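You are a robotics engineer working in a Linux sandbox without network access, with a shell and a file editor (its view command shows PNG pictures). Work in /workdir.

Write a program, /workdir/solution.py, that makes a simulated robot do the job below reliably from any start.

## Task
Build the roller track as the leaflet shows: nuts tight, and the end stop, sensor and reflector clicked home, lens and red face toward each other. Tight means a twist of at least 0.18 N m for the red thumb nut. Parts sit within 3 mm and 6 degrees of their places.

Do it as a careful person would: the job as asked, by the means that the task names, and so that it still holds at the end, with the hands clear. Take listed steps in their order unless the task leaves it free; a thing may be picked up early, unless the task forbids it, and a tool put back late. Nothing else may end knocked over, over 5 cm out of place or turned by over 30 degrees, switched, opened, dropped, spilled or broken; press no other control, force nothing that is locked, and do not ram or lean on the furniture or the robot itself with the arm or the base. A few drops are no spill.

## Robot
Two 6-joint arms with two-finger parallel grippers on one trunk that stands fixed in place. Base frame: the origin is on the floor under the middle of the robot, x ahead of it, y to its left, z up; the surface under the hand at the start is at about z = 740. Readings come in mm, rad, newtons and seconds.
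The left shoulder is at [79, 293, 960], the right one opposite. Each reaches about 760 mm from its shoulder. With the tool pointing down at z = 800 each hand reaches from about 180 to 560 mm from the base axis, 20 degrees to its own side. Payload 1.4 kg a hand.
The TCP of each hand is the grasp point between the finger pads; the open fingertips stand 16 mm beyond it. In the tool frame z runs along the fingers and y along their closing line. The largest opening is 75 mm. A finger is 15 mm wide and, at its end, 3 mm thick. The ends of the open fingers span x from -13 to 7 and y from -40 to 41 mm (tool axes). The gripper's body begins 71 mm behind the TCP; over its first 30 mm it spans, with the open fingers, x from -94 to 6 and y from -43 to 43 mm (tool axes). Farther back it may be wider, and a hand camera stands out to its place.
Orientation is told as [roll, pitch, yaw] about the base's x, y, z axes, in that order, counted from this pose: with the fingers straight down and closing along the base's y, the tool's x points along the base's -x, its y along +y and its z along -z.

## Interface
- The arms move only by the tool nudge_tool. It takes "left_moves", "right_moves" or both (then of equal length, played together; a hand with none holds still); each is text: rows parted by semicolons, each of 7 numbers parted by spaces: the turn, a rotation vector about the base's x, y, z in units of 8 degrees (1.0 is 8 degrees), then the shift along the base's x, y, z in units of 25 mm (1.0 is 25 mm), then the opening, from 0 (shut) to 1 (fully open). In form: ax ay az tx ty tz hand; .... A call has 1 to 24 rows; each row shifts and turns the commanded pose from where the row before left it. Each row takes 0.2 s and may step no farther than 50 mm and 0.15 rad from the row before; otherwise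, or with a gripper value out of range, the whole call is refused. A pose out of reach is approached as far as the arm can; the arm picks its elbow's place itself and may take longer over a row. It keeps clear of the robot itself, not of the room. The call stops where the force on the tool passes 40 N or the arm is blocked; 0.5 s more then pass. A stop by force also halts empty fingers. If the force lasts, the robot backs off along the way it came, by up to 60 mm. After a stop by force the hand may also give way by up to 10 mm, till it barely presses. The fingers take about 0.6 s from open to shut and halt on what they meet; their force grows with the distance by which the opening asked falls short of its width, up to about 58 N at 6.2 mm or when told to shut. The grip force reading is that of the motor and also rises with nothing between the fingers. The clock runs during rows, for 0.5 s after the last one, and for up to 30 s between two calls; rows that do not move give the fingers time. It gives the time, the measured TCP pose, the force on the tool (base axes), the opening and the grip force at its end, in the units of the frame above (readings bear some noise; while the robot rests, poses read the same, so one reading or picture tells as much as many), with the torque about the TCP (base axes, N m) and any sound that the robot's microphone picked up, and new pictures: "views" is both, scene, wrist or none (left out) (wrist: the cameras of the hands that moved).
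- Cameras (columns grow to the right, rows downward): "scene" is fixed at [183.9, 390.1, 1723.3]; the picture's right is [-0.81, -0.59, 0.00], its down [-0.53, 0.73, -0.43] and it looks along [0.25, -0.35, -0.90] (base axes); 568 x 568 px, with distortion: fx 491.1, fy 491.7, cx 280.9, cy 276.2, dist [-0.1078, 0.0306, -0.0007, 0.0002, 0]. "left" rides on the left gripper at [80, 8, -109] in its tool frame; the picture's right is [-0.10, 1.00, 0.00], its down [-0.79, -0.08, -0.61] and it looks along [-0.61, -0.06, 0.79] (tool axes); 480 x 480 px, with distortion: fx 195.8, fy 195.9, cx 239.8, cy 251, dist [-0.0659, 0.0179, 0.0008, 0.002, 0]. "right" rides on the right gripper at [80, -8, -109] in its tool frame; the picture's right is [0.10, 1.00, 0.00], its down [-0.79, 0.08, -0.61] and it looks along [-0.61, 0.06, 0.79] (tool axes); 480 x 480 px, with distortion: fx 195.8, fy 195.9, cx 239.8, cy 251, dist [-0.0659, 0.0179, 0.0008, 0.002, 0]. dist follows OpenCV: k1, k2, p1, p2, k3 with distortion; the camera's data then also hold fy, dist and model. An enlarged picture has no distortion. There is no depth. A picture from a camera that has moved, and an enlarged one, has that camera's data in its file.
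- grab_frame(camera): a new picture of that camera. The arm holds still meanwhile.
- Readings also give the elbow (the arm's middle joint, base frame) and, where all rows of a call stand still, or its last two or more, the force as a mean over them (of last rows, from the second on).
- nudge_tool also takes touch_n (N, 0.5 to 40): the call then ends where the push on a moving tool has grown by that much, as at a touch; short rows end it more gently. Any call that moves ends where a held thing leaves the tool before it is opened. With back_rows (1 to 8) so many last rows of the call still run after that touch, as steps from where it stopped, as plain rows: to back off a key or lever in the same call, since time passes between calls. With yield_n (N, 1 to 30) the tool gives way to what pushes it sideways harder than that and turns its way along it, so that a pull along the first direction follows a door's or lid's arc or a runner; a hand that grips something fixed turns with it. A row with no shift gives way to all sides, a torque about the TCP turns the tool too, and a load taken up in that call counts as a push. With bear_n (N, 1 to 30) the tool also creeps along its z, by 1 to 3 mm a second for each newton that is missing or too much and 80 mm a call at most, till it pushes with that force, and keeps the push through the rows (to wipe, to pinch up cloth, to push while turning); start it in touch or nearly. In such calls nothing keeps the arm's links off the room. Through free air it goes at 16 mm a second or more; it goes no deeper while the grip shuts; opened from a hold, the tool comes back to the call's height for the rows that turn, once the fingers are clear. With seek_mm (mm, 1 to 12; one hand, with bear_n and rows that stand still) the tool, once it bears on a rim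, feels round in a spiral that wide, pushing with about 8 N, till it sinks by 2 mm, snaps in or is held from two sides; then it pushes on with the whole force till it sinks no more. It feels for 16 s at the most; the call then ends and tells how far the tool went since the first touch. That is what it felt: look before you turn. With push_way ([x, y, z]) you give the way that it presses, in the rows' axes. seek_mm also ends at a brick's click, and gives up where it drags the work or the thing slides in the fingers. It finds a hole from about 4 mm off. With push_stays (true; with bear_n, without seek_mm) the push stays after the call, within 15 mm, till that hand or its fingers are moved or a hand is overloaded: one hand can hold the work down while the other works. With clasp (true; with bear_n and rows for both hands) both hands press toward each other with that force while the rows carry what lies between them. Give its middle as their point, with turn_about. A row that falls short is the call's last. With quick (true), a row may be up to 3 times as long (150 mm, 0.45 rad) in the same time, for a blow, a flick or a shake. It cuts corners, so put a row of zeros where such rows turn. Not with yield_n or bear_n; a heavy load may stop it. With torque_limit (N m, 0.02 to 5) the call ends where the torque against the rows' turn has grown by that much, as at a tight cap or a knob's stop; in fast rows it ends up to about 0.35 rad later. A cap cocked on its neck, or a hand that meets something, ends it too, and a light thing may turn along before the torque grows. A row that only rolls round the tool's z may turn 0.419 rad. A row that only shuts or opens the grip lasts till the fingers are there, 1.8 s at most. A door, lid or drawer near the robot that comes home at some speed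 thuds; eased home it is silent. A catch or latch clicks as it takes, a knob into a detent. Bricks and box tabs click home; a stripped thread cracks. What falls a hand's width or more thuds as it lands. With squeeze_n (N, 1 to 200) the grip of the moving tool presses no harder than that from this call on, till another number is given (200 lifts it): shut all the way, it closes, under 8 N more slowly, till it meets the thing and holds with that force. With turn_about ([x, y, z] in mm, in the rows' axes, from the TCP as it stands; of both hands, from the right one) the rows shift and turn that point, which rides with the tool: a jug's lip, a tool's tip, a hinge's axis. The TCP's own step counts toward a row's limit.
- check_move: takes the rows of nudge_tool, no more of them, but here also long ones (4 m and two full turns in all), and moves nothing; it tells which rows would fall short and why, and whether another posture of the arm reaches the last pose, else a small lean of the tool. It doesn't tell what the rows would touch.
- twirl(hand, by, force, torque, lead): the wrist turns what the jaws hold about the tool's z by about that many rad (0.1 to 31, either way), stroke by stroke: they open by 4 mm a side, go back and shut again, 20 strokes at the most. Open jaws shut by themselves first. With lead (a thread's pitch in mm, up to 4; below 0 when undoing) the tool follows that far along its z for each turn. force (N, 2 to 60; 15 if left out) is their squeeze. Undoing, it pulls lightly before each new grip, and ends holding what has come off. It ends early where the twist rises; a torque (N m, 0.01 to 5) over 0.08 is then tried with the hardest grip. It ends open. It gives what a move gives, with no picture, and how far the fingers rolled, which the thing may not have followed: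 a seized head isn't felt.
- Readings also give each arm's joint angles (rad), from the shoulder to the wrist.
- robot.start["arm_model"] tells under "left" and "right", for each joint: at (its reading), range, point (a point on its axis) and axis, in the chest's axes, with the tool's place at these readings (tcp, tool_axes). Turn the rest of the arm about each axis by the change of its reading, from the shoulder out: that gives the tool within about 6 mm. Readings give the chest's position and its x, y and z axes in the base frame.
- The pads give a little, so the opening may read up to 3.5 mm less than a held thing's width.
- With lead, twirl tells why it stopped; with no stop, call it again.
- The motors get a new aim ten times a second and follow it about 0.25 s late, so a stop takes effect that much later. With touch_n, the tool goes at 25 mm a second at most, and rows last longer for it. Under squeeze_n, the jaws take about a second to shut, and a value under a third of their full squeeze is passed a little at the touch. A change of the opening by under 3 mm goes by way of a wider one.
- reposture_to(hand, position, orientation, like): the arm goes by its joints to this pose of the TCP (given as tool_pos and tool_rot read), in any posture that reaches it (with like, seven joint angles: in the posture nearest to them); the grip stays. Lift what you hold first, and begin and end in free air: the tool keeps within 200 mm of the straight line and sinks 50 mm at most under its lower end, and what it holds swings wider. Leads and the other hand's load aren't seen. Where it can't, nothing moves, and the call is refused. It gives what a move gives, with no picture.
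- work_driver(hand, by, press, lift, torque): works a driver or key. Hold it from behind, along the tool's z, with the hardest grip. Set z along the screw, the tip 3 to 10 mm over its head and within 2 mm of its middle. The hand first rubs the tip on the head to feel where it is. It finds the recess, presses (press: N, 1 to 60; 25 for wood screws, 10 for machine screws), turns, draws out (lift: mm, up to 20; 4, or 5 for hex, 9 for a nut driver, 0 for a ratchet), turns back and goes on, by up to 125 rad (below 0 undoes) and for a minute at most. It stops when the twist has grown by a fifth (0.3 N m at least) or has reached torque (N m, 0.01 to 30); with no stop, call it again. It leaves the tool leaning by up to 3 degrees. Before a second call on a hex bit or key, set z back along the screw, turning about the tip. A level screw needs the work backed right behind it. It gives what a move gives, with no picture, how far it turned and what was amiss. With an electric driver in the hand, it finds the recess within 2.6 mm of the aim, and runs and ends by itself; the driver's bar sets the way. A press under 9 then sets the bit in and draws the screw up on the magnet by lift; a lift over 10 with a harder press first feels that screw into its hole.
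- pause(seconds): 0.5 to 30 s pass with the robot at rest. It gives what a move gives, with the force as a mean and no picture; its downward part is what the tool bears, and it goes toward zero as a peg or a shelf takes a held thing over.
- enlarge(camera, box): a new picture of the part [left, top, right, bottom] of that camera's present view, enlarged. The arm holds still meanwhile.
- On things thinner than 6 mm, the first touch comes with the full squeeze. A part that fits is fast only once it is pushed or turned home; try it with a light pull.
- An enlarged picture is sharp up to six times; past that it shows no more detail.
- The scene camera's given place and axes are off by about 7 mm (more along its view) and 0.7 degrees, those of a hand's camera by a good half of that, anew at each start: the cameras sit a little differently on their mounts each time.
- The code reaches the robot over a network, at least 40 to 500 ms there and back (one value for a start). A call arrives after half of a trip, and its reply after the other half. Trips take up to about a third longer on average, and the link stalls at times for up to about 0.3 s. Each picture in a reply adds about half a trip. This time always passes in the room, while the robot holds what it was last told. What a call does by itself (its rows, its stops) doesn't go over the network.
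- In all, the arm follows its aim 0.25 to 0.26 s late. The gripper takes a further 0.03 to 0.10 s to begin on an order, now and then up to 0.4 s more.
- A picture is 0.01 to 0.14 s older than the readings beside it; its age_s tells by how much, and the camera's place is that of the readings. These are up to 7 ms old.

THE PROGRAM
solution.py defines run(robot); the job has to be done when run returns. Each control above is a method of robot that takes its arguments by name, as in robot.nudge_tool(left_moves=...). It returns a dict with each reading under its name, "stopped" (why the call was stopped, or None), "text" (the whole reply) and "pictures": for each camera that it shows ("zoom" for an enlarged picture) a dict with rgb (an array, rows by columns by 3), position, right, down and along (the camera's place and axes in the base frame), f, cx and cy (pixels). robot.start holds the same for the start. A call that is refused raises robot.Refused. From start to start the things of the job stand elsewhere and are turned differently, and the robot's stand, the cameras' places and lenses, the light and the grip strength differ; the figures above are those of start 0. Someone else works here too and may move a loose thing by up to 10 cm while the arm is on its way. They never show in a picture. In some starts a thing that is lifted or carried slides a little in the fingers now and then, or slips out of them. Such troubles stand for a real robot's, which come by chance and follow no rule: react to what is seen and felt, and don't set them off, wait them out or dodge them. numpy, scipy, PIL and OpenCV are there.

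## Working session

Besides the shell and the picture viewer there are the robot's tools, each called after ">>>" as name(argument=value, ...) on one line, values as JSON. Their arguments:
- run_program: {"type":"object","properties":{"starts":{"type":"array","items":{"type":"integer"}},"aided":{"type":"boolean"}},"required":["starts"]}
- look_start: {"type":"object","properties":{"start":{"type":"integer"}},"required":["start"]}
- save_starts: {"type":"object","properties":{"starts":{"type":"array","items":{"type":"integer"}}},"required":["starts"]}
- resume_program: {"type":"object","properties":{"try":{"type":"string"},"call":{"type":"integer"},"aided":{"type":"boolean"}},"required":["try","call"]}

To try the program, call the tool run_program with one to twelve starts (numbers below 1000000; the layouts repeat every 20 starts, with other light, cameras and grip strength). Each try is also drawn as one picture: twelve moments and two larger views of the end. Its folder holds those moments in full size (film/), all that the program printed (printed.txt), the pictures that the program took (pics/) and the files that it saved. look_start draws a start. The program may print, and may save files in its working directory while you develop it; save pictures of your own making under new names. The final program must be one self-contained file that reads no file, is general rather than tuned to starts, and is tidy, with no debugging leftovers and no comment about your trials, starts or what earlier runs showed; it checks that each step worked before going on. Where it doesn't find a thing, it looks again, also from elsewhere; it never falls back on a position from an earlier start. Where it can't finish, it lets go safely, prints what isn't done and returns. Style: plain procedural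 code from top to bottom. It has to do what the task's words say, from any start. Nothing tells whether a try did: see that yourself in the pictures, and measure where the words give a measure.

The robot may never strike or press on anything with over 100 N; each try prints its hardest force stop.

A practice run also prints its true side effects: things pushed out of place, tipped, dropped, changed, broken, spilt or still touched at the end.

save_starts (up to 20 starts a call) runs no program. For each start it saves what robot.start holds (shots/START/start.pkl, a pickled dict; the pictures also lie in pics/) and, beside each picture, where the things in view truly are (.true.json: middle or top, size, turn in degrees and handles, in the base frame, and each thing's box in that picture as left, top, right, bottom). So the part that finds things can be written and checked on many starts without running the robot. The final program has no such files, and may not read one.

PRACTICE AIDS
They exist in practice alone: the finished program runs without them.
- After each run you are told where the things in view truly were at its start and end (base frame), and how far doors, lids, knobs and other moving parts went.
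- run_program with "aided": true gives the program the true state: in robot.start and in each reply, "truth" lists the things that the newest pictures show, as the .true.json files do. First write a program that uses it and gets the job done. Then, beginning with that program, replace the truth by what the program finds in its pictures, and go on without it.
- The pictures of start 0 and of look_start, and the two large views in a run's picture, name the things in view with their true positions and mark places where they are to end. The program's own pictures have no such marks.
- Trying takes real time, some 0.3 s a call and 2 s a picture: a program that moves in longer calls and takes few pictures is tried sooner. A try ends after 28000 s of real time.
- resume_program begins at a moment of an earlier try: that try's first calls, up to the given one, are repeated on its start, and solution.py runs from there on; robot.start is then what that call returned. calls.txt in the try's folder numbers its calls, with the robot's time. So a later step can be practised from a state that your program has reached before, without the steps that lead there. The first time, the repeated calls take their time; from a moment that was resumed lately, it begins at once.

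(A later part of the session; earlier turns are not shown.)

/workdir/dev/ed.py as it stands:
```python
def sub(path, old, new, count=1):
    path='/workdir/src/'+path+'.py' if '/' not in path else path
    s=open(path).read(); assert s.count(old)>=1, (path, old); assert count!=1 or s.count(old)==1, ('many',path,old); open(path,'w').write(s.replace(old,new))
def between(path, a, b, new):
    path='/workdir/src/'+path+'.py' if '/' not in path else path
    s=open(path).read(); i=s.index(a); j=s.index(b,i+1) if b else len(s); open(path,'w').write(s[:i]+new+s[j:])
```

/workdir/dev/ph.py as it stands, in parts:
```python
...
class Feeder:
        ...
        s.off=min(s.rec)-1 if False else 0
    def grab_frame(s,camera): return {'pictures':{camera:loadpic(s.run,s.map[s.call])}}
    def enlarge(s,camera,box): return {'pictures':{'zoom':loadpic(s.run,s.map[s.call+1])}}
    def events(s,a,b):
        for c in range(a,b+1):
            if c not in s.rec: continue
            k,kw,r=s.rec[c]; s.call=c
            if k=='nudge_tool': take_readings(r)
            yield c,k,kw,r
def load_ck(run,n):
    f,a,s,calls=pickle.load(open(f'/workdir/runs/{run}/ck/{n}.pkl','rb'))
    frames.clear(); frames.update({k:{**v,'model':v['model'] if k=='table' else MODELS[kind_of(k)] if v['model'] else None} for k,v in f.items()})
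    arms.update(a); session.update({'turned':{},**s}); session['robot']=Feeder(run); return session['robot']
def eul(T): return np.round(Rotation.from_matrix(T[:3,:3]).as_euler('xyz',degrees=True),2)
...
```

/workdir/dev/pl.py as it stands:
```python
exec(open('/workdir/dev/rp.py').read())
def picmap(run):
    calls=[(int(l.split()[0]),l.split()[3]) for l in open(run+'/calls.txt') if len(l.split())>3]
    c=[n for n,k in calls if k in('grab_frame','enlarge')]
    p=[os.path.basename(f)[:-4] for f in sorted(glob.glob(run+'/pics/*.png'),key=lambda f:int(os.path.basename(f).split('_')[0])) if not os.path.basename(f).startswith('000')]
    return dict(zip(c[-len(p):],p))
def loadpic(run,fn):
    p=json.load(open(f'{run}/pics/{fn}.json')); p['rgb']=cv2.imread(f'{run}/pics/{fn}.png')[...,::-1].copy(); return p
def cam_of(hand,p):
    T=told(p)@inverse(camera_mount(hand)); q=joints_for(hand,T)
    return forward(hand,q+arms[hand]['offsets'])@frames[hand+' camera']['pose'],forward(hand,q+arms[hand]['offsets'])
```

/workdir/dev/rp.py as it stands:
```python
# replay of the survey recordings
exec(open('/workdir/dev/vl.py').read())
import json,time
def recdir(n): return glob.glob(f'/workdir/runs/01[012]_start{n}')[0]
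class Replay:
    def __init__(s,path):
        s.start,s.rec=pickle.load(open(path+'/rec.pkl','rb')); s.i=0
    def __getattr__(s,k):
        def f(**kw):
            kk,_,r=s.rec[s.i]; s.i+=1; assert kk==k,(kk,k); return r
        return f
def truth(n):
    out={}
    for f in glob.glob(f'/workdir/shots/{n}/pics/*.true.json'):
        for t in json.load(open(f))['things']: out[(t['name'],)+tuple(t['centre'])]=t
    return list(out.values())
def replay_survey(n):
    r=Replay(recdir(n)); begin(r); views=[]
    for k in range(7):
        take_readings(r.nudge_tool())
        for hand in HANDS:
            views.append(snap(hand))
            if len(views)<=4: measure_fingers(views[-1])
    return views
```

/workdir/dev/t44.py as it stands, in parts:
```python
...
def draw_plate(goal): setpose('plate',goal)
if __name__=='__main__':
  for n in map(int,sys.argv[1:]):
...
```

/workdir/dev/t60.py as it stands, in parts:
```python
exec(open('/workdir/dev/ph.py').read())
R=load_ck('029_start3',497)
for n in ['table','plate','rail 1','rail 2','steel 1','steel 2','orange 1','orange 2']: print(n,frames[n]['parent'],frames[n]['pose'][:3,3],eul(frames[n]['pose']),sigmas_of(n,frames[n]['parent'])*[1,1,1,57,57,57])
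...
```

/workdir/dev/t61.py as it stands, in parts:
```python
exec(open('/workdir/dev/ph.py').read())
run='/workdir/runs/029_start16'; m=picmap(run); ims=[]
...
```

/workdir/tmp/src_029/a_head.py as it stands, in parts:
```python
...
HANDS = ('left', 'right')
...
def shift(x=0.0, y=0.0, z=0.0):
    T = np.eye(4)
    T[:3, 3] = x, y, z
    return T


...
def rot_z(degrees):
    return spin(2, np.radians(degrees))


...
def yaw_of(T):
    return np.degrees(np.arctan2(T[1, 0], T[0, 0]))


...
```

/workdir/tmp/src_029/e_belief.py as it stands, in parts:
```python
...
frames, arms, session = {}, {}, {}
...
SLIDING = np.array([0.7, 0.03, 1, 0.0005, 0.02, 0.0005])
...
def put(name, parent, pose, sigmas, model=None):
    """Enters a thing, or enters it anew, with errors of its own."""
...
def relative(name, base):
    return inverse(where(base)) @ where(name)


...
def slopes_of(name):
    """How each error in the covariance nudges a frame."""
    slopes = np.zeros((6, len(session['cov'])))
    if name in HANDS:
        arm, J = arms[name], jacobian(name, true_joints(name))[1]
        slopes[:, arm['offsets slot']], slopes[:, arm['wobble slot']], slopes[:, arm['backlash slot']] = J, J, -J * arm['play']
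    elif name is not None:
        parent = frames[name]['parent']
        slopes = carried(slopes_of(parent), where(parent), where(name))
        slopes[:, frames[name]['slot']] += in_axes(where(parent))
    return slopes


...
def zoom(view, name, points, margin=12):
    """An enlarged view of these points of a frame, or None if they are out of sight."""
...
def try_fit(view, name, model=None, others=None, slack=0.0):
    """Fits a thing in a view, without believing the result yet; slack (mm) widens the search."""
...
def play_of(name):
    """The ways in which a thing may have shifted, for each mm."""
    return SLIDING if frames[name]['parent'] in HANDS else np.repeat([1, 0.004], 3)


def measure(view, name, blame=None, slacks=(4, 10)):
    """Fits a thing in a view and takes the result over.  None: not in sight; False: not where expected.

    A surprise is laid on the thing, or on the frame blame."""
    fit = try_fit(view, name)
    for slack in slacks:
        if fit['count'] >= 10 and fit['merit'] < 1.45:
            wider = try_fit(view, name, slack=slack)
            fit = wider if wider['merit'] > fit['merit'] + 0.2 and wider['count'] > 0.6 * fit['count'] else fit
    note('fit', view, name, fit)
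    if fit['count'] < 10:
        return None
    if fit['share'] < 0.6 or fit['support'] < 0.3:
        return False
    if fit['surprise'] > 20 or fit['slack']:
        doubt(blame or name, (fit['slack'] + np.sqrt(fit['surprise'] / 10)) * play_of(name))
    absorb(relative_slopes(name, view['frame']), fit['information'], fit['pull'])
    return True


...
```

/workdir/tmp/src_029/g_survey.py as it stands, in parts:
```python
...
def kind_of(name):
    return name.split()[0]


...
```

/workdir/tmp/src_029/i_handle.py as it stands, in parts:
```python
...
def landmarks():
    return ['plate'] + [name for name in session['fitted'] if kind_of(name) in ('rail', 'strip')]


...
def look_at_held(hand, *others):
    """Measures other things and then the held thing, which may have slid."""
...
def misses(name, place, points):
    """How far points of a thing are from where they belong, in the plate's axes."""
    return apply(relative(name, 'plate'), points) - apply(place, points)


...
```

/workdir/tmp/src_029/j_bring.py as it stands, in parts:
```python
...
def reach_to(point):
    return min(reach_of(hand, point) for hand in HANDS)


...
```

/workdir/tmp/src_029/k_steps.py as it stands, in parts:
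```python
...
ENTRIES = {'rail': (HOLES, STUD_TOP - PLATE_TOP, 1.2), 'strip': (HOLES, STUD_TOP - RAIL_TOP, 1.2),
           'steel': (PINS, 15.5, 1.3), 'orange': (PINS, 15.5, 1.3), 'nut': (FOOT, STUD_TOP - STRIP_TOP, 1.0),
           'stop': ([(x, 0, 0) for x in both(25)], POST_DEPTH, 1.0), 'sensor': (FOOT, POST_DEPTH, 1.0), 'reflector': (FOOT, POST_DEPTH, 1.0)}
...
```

View /workdir/tmp/m1.png

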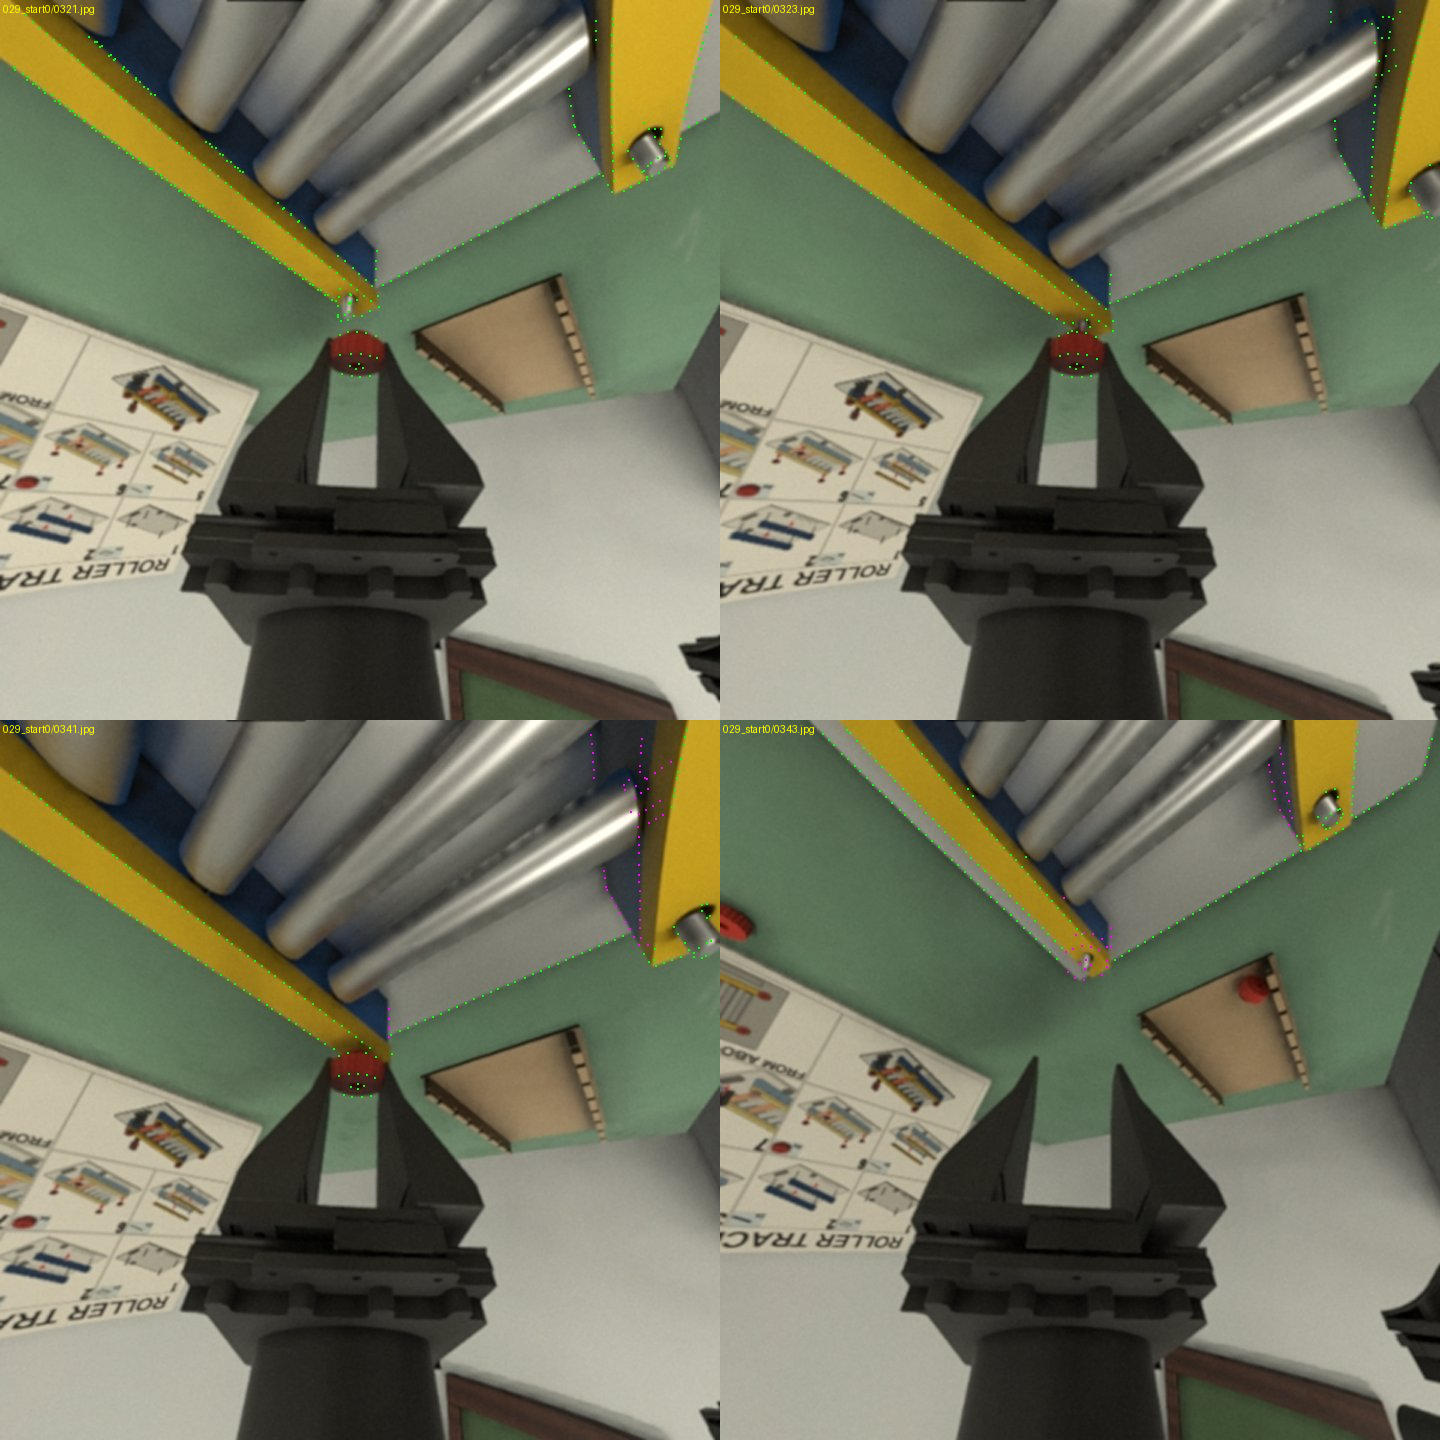

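```bash
cd /workdir && for s in 7 11; do echo == $s; awk '$1>=44' runs/029_start$s/log.txt | grep -v -e "stops so far" -e "  fit " -e "held rail" -e " line " | grep -E "^ *[0-9]+ " | grep -A28 -m1 "drag .* rail" | cut -c1-210; done; python - <<'E'
exec(open('/workdir/dev/rp.py').read())
for n in range(20):
    out=[]
    for t in truth(n):
        if 'rail' in t['name'] or 'strip' in t['name']:
            c=np.array(t['centre'][:2]); u=rot_z(t['yaw'])[:2,0]; pts=c+np.linspace(-130,130,27)[:,None]*u
            r=[min(reach_to(p) for p in pts),reach_to(c)]
            if r[0]>640: out.append(f"{t['name'].split()[1]} {t['centre'][:2]} yaw {t['yaw']} nearest {r[0]:.0f} mid {r[1]:.0f}")
    print(n,' | '.join(out))
E
```

```text
== 7
 122  173.7 drag left rail 2 [796.27, 226.1, 741.09] [-0.46, 0.89, 0.0] 80 65.0 0.5
 123  179.7   arrive l free move [300. 345.   4.] off [-0.15 -0.87  3.2 ] dq [  0 -10  10  -5  -5   3] F [-6.7  1.6  2.4]
 125  181.4   arrive l free move [  1.  -0. -35.] off [ 0.46  0.93 -0.13] dq [-2  2  0 -7 -2 -4] F [-7.5  0.9  3.3]
 127  183.6   arrive l push move [ -1.  -1. -15.] off [-1.96  0.4  -4.41] dq [ 2  4  0  8 11  9] F [-7.5  0.6  7.4]
 127  183.6 touch rail 2 [-1.96, 0.4, -4.41, -0.0, 0.01, 0.01] [-7.5, 0.6, 7.4]
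 128  187.2   arrive l push move [-35.  71.   4.] off [-14.48  -8.69 -37.21] dq [  6  31  13  50 -30  -2] F [ 5.2 -2.6 -0.2]
 129  188.2   arrive l push move [0. 0. 0.] off [ 1.73 -1.    2.35] dq [ 0  0 -4 -4 -5  0] F [-6.6 -0.2  2.5]
 130  190.1   arrive l free move [ 0.  0. 40.] off [-0.41  0.02 -5.41] dq [ 0 12 -6 -1  0 -1] F [ 5.3  0.2 -1.9]
 133  192.2   arrive l free move [ 0.  0. 70.] off [ 1.08 -0.04  0.4 ] dq [ 0  3 -9  5  0  0] F [ 6.4  0.2 -2.5]
 134  192.2 candidate rail 2 0.26 [785.  342.5] [0.45]
 134  192.2 candidate rail 2 0.40 [810. 340.] [0.52]
 134  192.2 dragged rail 2 78.92116412661827 [810.0, 340.0, 741.43] 90.0
 134  192.2 drag left rail 2 [810.0, 340.0, 741.43] [-0.51, -0.86, 0.0] 80 71.0 0.86
 135  197.6   arrive l free move [ 60.  51. -27.] off [0.67 0.56 2.44] dq [-1 -2 -7 10 -1 -2] F [-7.2  0.1  3.7]
 138  200.1   arrive l free move [-0.  0. 70.] off [-0.31  1.61 -8.46] dq [-1 17 -4 -7  7  3] F [-1.3  0.5 -2.1]
 139  200.1 candidate rail 2 0.28 [810. 240.] [0.91]
 139  200.1 TROUBLE the rail 2 had moved
 139  200.1 drag left rail 2 [801.11, 234.47, 741.24] [-0.46, 0.89, 0.0] 80 68.0 0.53
 140  203.8   arrive l free move [  -8. -108.  -64.] off [-0.72 -1.36 -2.81] dq [ 1  2  4 -5 -4  3] F [-0.8  0.2 -0.1]
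 142  205.6   arrive l free move [ -1.   1. -28.] off [-1.77  0.11 -0.08] dq [  0 -11  20  -4   0   0] F [-8.3  0.7  3.4]
 144  207.7   arrive l push move [  1.  -0. -15.] off [-1.22  0.04 -3.59] dq [ 1  4 -4 12  5  5] F [-2.7  1.   6.4]
 144  207.7 touch rail 2 [-1.22, 0.04, -3.59, -0.0, 0.01, 0.01] [-2.7, 1.0, 6.4]
 145  211.3   arrive l push move [-36.  71.   4.] off [-14.98  -7.45 -36.53] dq [  5  22  18  63 -24   0] F [ 5.9 -1.7 -0.4]
 146  212.2   arrive l push move [0. 0. 0.] off [ 0.09 -0.08  1.19] dq [ 0 -3  3 -2  0  0] F [-2.4 -0.3  0.3]
 147  214.2   arrive l free move [ 0.  0. 40.] off [-0.25 -0.07  1.76] dq [ 0 -5  5 -1  0  0] F [ 5.4  0.1 -2.3]
 150  216.3   arrive l free move [ 0.  0. 70.] off [ 1.93 -0.15  5.46] dq [ 0 -4 -3 -7  0 -1] F [ 0.8 -0.5 -0.8]
 151  216.3 candidate rail 2 0.29 [785.  347.5] [0.49]
 151  216.3 candidate rail 2 0.46 [810. 350.] [0.47]
 152  223.1   arrive l free move [-367.  -40.  210.] off [-2.97  3.61  0.5 ] dq [ -8 -13  12   0   1 -11] F [2.  0.  1.8]
== 11
 118  191.1 drag left rail 2 [800.34, 422.67, 738.9] [-0.78, -0.62, 0.0] 80 71.0 1.32
 120  198.4   arrive l free move [285. 379.   6.] off [-0.03 -0.9  -6.52] dq [  2  18 -28  26   2   9] F [-8.6 -0.5  3.6]
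 122  200.5   arrive l free move [ -1.   3. -24.] off [-2.59  0.75 -1.75] dq [ -1 -15  31  -8   2  -2] F [-8.1 -1.3  2.7]
 124  202.0   arrive l free move [ 1. -0.  3.] off [1.1  1.14 2.04] dq [-3  3 -7 -3 -5  0] F [-7.1 -0.9  2.8]
 125  204.1   arrive l push move [ -0.  -1. -18.] off [-2.45  1.21 -2.72] dq [ -3 -14  33 -11  -5  -2] F [-5.8  0.4  7.9]
 125  204.1 touch rail 2 [-2.45, 1.21, -2.72, -0.0, 0.01, -0.0] [-5.8, 0.4, 7.9]
 126  208.2   arrive l push move [-60. -51.   3.] off [-15.87   3.27 -33.86] dq [-6 18 25 53 -1 29] F [5.1 1.2 0.1]
 127  209.2   arrive l push move [0. 0. 0.] off [-0.57  0.23  1.36] dq [  0  -1  10 -22   1   0] F [ 4.3  1.2 -1.3]
 128  211.3   arrive l free move [ 0. -0. 40.] off [-0.85  0.03  2.55] dq [  0  -6  14 -20   0   0] F [ 4.   0.3 -2.7]
 131  213.9   arrive l free move [-0.  0. 70.] off [1.97 0.11 3.03] dq [ 0  1 -8 -1  0  0] F [ 4.5  0.6 -1.2]
 132  213.9 candidate rail 2 0.43 [772.5 392.5] [0.56]
 132  213.9 dragged rail 2 90.39780030447288 [772.5, 392.5, 738.7] 72.0
 132  213.9 drag left rail 2 [772.5, 392.5, 738.7] [-0.75, -0.66, 0.0] 80 59.00000000000001 0.28
 133  219.0   arrive l free move [ 52.  17. -35.] off [0.19 0.77 3.03] dq [-1 -6  6 -6  2 -2] F [ 1.8 -0.3  0.7]
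 136  221.6   arrive l free move [ 0.  0. 70.] off [-1.82  0.22 -3.55] dq [-1 -4 17 -8  0  0] F [-0.8 -0.5 -1.9]
 137  221.6 candidate rail 2 0.46 [775. 395.] [0.51]
 137  221.6 TROUBLE the rail 2 had moved
 137  221.6 drag left rail 2 [773.47, 392.92, 738.64] [-0.76, -0.65, -0.0] 80 59.00000000000001 0.32
 138  225.3   arrive l free move [  3.  -1. -71.] off [-1.69  0.36 -6.11] dq [-2  6  5 -1 -4  6] F [-9.  -0.6  2.3]
 141  227.8   arrive l free move [ 0.  0. 70.] off [-0.22 -0.32 -2.92] dq [ 0  4  2 -2  0  0] F [-1.4  0.7 -2.2]
 142  227.8 candidate rail 2 0.47 [777.5 397.5] [0.57]
 142  227.8 TROUBLE the rail 2 had moved
 142  227.8 drag left rail 2 [777.5, 397.5, 738.64] [-0.75, -0.66, 0.0] 80 62.0 0.3
 143  231.6   arrive l free move [  5.   4. -62.] off [0.43 0.82 3.38] dq [ 0 -3 -8 12  4  1] F [-4.4 -1.6  1.9]
 146  234.1   arrive l free move [ 0. -0. 70.] off [-0.76  1.15 -0.93] dq [ -2  -4  13 -12   0  -3] F [-1.3 -0.3 -2.3]
 147  234.1 candidate rail 2 0.45 [777.5 397.5] [0.64]
 147  234.1 TROUBLE the rail 2 had moved
 147  234.1 drag left rail 2 [777.5, 397.5, 738.64] [-0.75, -0.66, 0.0] 80 62.0 0.3
 148  237.8   arrive l free move [  0.  -2. -72.] off [ 0.61 -0.04 -3.4 ] dq [  1  14 -21  15   3   3] F [-8.5 -0.5  2.6]
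0 
1 strip [745.0, -322.0] yaw -96.0 nearest 684 mid 685
2 strip [742.0, -462.0] yaw 64.0 nearest 684 mid 701
3 rail [732.0, 413.0] yaw -91.0 nearest 670 mid 681
4 strip [791.0, -413.0] yaw -71.0 nearest 689 mid 740
5 
6 rail [707.0, 240.0] yaw -96.0 nearest 650 mid 650
7 rail [810.0, 236.0] yaw -92.0 nearest 752 mid 753
8 
9 rail [746.0, 301.0] yaw -92.0 nearest 686 mid 686
10 
11 rail [796.0, 428.0] yaw -111.0 nearest 689 mid 747
12 
13 rail [722.0, 426.0] yaw 111.0 nearest 663 mid 674
14 strip [742.0, -335.0] yaw 107.0 nearest 650 mid 683
15 
16 
17 strip [694.0, -427.0] yaw 72.0 nearest 642 mid 647
18 rail [778.0, 452.0] yaw 128.0 nearest 687 mid 734
19 
```

```bash
cd /workdir
cat > dev/t62.py <<'E'
exec(open('/workdir/dev/ph.py').read())
def phase(run,ck,end,hand,name,place,setup=None,verbose=True):
    R=load_ck(run,ck); out=[]
    if setup: setup()
    pushed=False
    log={int(l.split()[0]) for l in open(R.run+'/log.txt') if ' pressed ' in l}
    for c,k,kw,r in R.events(ck+1,end):
        if k=='grab_frame':
            look_at_held(hand,*landmarks())
            if c in log: out.append(misses(name,place,ENTRIES[kind_of(name)][0]).ravel()); 
            if c in log and verbose: print(c,out[-1],relative(name,hand)[:3,3])
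    for n in landmarks(): print('   ',n,frames[n]['pose'][:3,3],eul(frames[n]['pose']))
    return np.array(out)
def reseat():
    frames['plate']['pose']=shift(*frames['plate']['pose'][:2,3],0)@rot_z(yaw_of(frames['plate']['pose']))
    put('plate','table',frames['plate']['pose'],(2,2,0.1,0.001,0.001,0.01))
    for n in landmarks()[1:]:
        p=frames[n]['pose']; put(n,'plate',shift(0,62*np.sign(p[1,3]),12 if 'rail' in n else 46)@rot_z(180*round(yaw_of(p)/180)),(0.5,0.5,0.1,0.0005,0.0005,0.003))
if __name__=='__main__':
    phase('029_start0',763,831,'right','nut 1',shift(-125,62,58),reseat)
    pl=shift(0,62,46)
    phase('029_start3',497,606,'right','strip 1',pl,reseat)
E
python - <<'E'
import sys; sys.path.insert(0,'/workdir/dev')
from ed import *
sub('e_belief','''    return SLIDING if frames[name]['parent'] in HANDS else np.repeat([1, 0.004], 3)''','''    parent = frames[name]['parent']
    return SLIDING if parent in HANDS else np.array([1, 1, 0, 0, 0, 0.004]) if parent == 'table' else np.repeat([1, 0.004], 3)''')
sub('e_belief','''    fit = try_fit(view, name)
    for slack in slacks:
''','''    fit, fixed = try_fit(view, name), name in session['fitted']
    for slack in () if fixed else slacks:
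''')
sub('e_belief','''    if fit['share'] < 0.6 or fit['support'] < 0.3:
''','''    if fit['share'] < 0.6 or fit['support'] < 0.3 or (fixed and fit['surprise'] > 20):
''')
E
time python dev/t62.py
```

```text
771 [ 2.59 -1.02 10.85] [ 5.52 -0.11 19.14]
782 [ 1.14 -0.67 10.9 ] [ 5.32 -0.11 19.36]
788 [ 0.35 -0.27 10.65] [ 5.24 -0.1  19.53]
799 [ 1.69 -0.81 10.58] [ 5.13 -0.1  19.66]
806 [ 1.51  0.36 10.5 ] [ 5.03 -0.09 19.78]
815 [ 2.03 -1.18 10.36] [ 4.94 -0.08 19.88]
826 [-0.21  2.18 10.66] [ 4.82 -0.08 20.02]
831 [ 5.55 -2.88  5.78] [ 4.64 -0.07 20.08]
    plate [423.28 -85.56  -0.07] [  0.03   0.08 -90.49]
    rail 1 [ 0.62 62.45 12.08] [   0.     -0.01 -179.77]
    rail 2 [  1.2  -61.72  11.92] [  -0.      0.02 -179.55]
    strip 1 [-2.03 62.37 45.74] [0.07 0.03 0.26]
    strip 2 [  0.37 -62.6   45.97] [ 0.   -0.    0.29]
512 [ 0.93 -2.04 25.96  0.88 -0.93 21.44] [-38.87  -0.46  38.3 ]
530 [ 0.15 -4.86 27.38  0.07 -2.43 21.53] [-39.08  -0.49  37.96]
549 [-7.94 -0.25 26.57 -7.99  1.48 22.14] [-39.11  -0.5   37.75]
560 [ 2.    4.79 27.3   1.93  5.03 21.41] [-39.13  -0.51  37.7 ]
565 [-1.2   0.09 30.59 -1.39  2.76 21.31] [-39.13  -0.52  37.65]
584 [ 0.32  0.77 28.17  0.23  0.02 21.4 ] [-39.03  -0.52  37.65]
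589 [-4.69 -0.18 26.77 -4.91  1.57 16.39] [-39.04  -0.51  37.66]
599 [ 1.12 -0.84 29.25  0.98  1.47 21.29] [-39.04  -0.52  37.65]
606 [-4.67 -1.59 26.01 -5.08  1.28 11.94] [-39.04  -0.52  37.64]
    plate [430.08  73.76   0.04] [ -0.07   0.04 -88.12]
    rail 1 [-3.12 62.45 12.  ] [-0.07 -0.05 -0.12]
    rail 2 [  0. -62.  12.] [0. 0. 0.]
real	0m11.764s
user	0m11.756s
sys	0m0.136s
```

```bash
cd /workdir && wc -l src/*
```

```text
    90 src/a_head.py
    47 src/b_kin.py
   222 src/c_models.py
   264 src/d_vision.py
   271 src/e_belief.py
   246 src/f_motion.py
   201 src/g_survey.py
   223 src/h_plan.py
   199 src/i_handle.py
   151 src/j_bring.py
   224 src/k_steps.py
    78 src/z_dev.py
  2216 total
```

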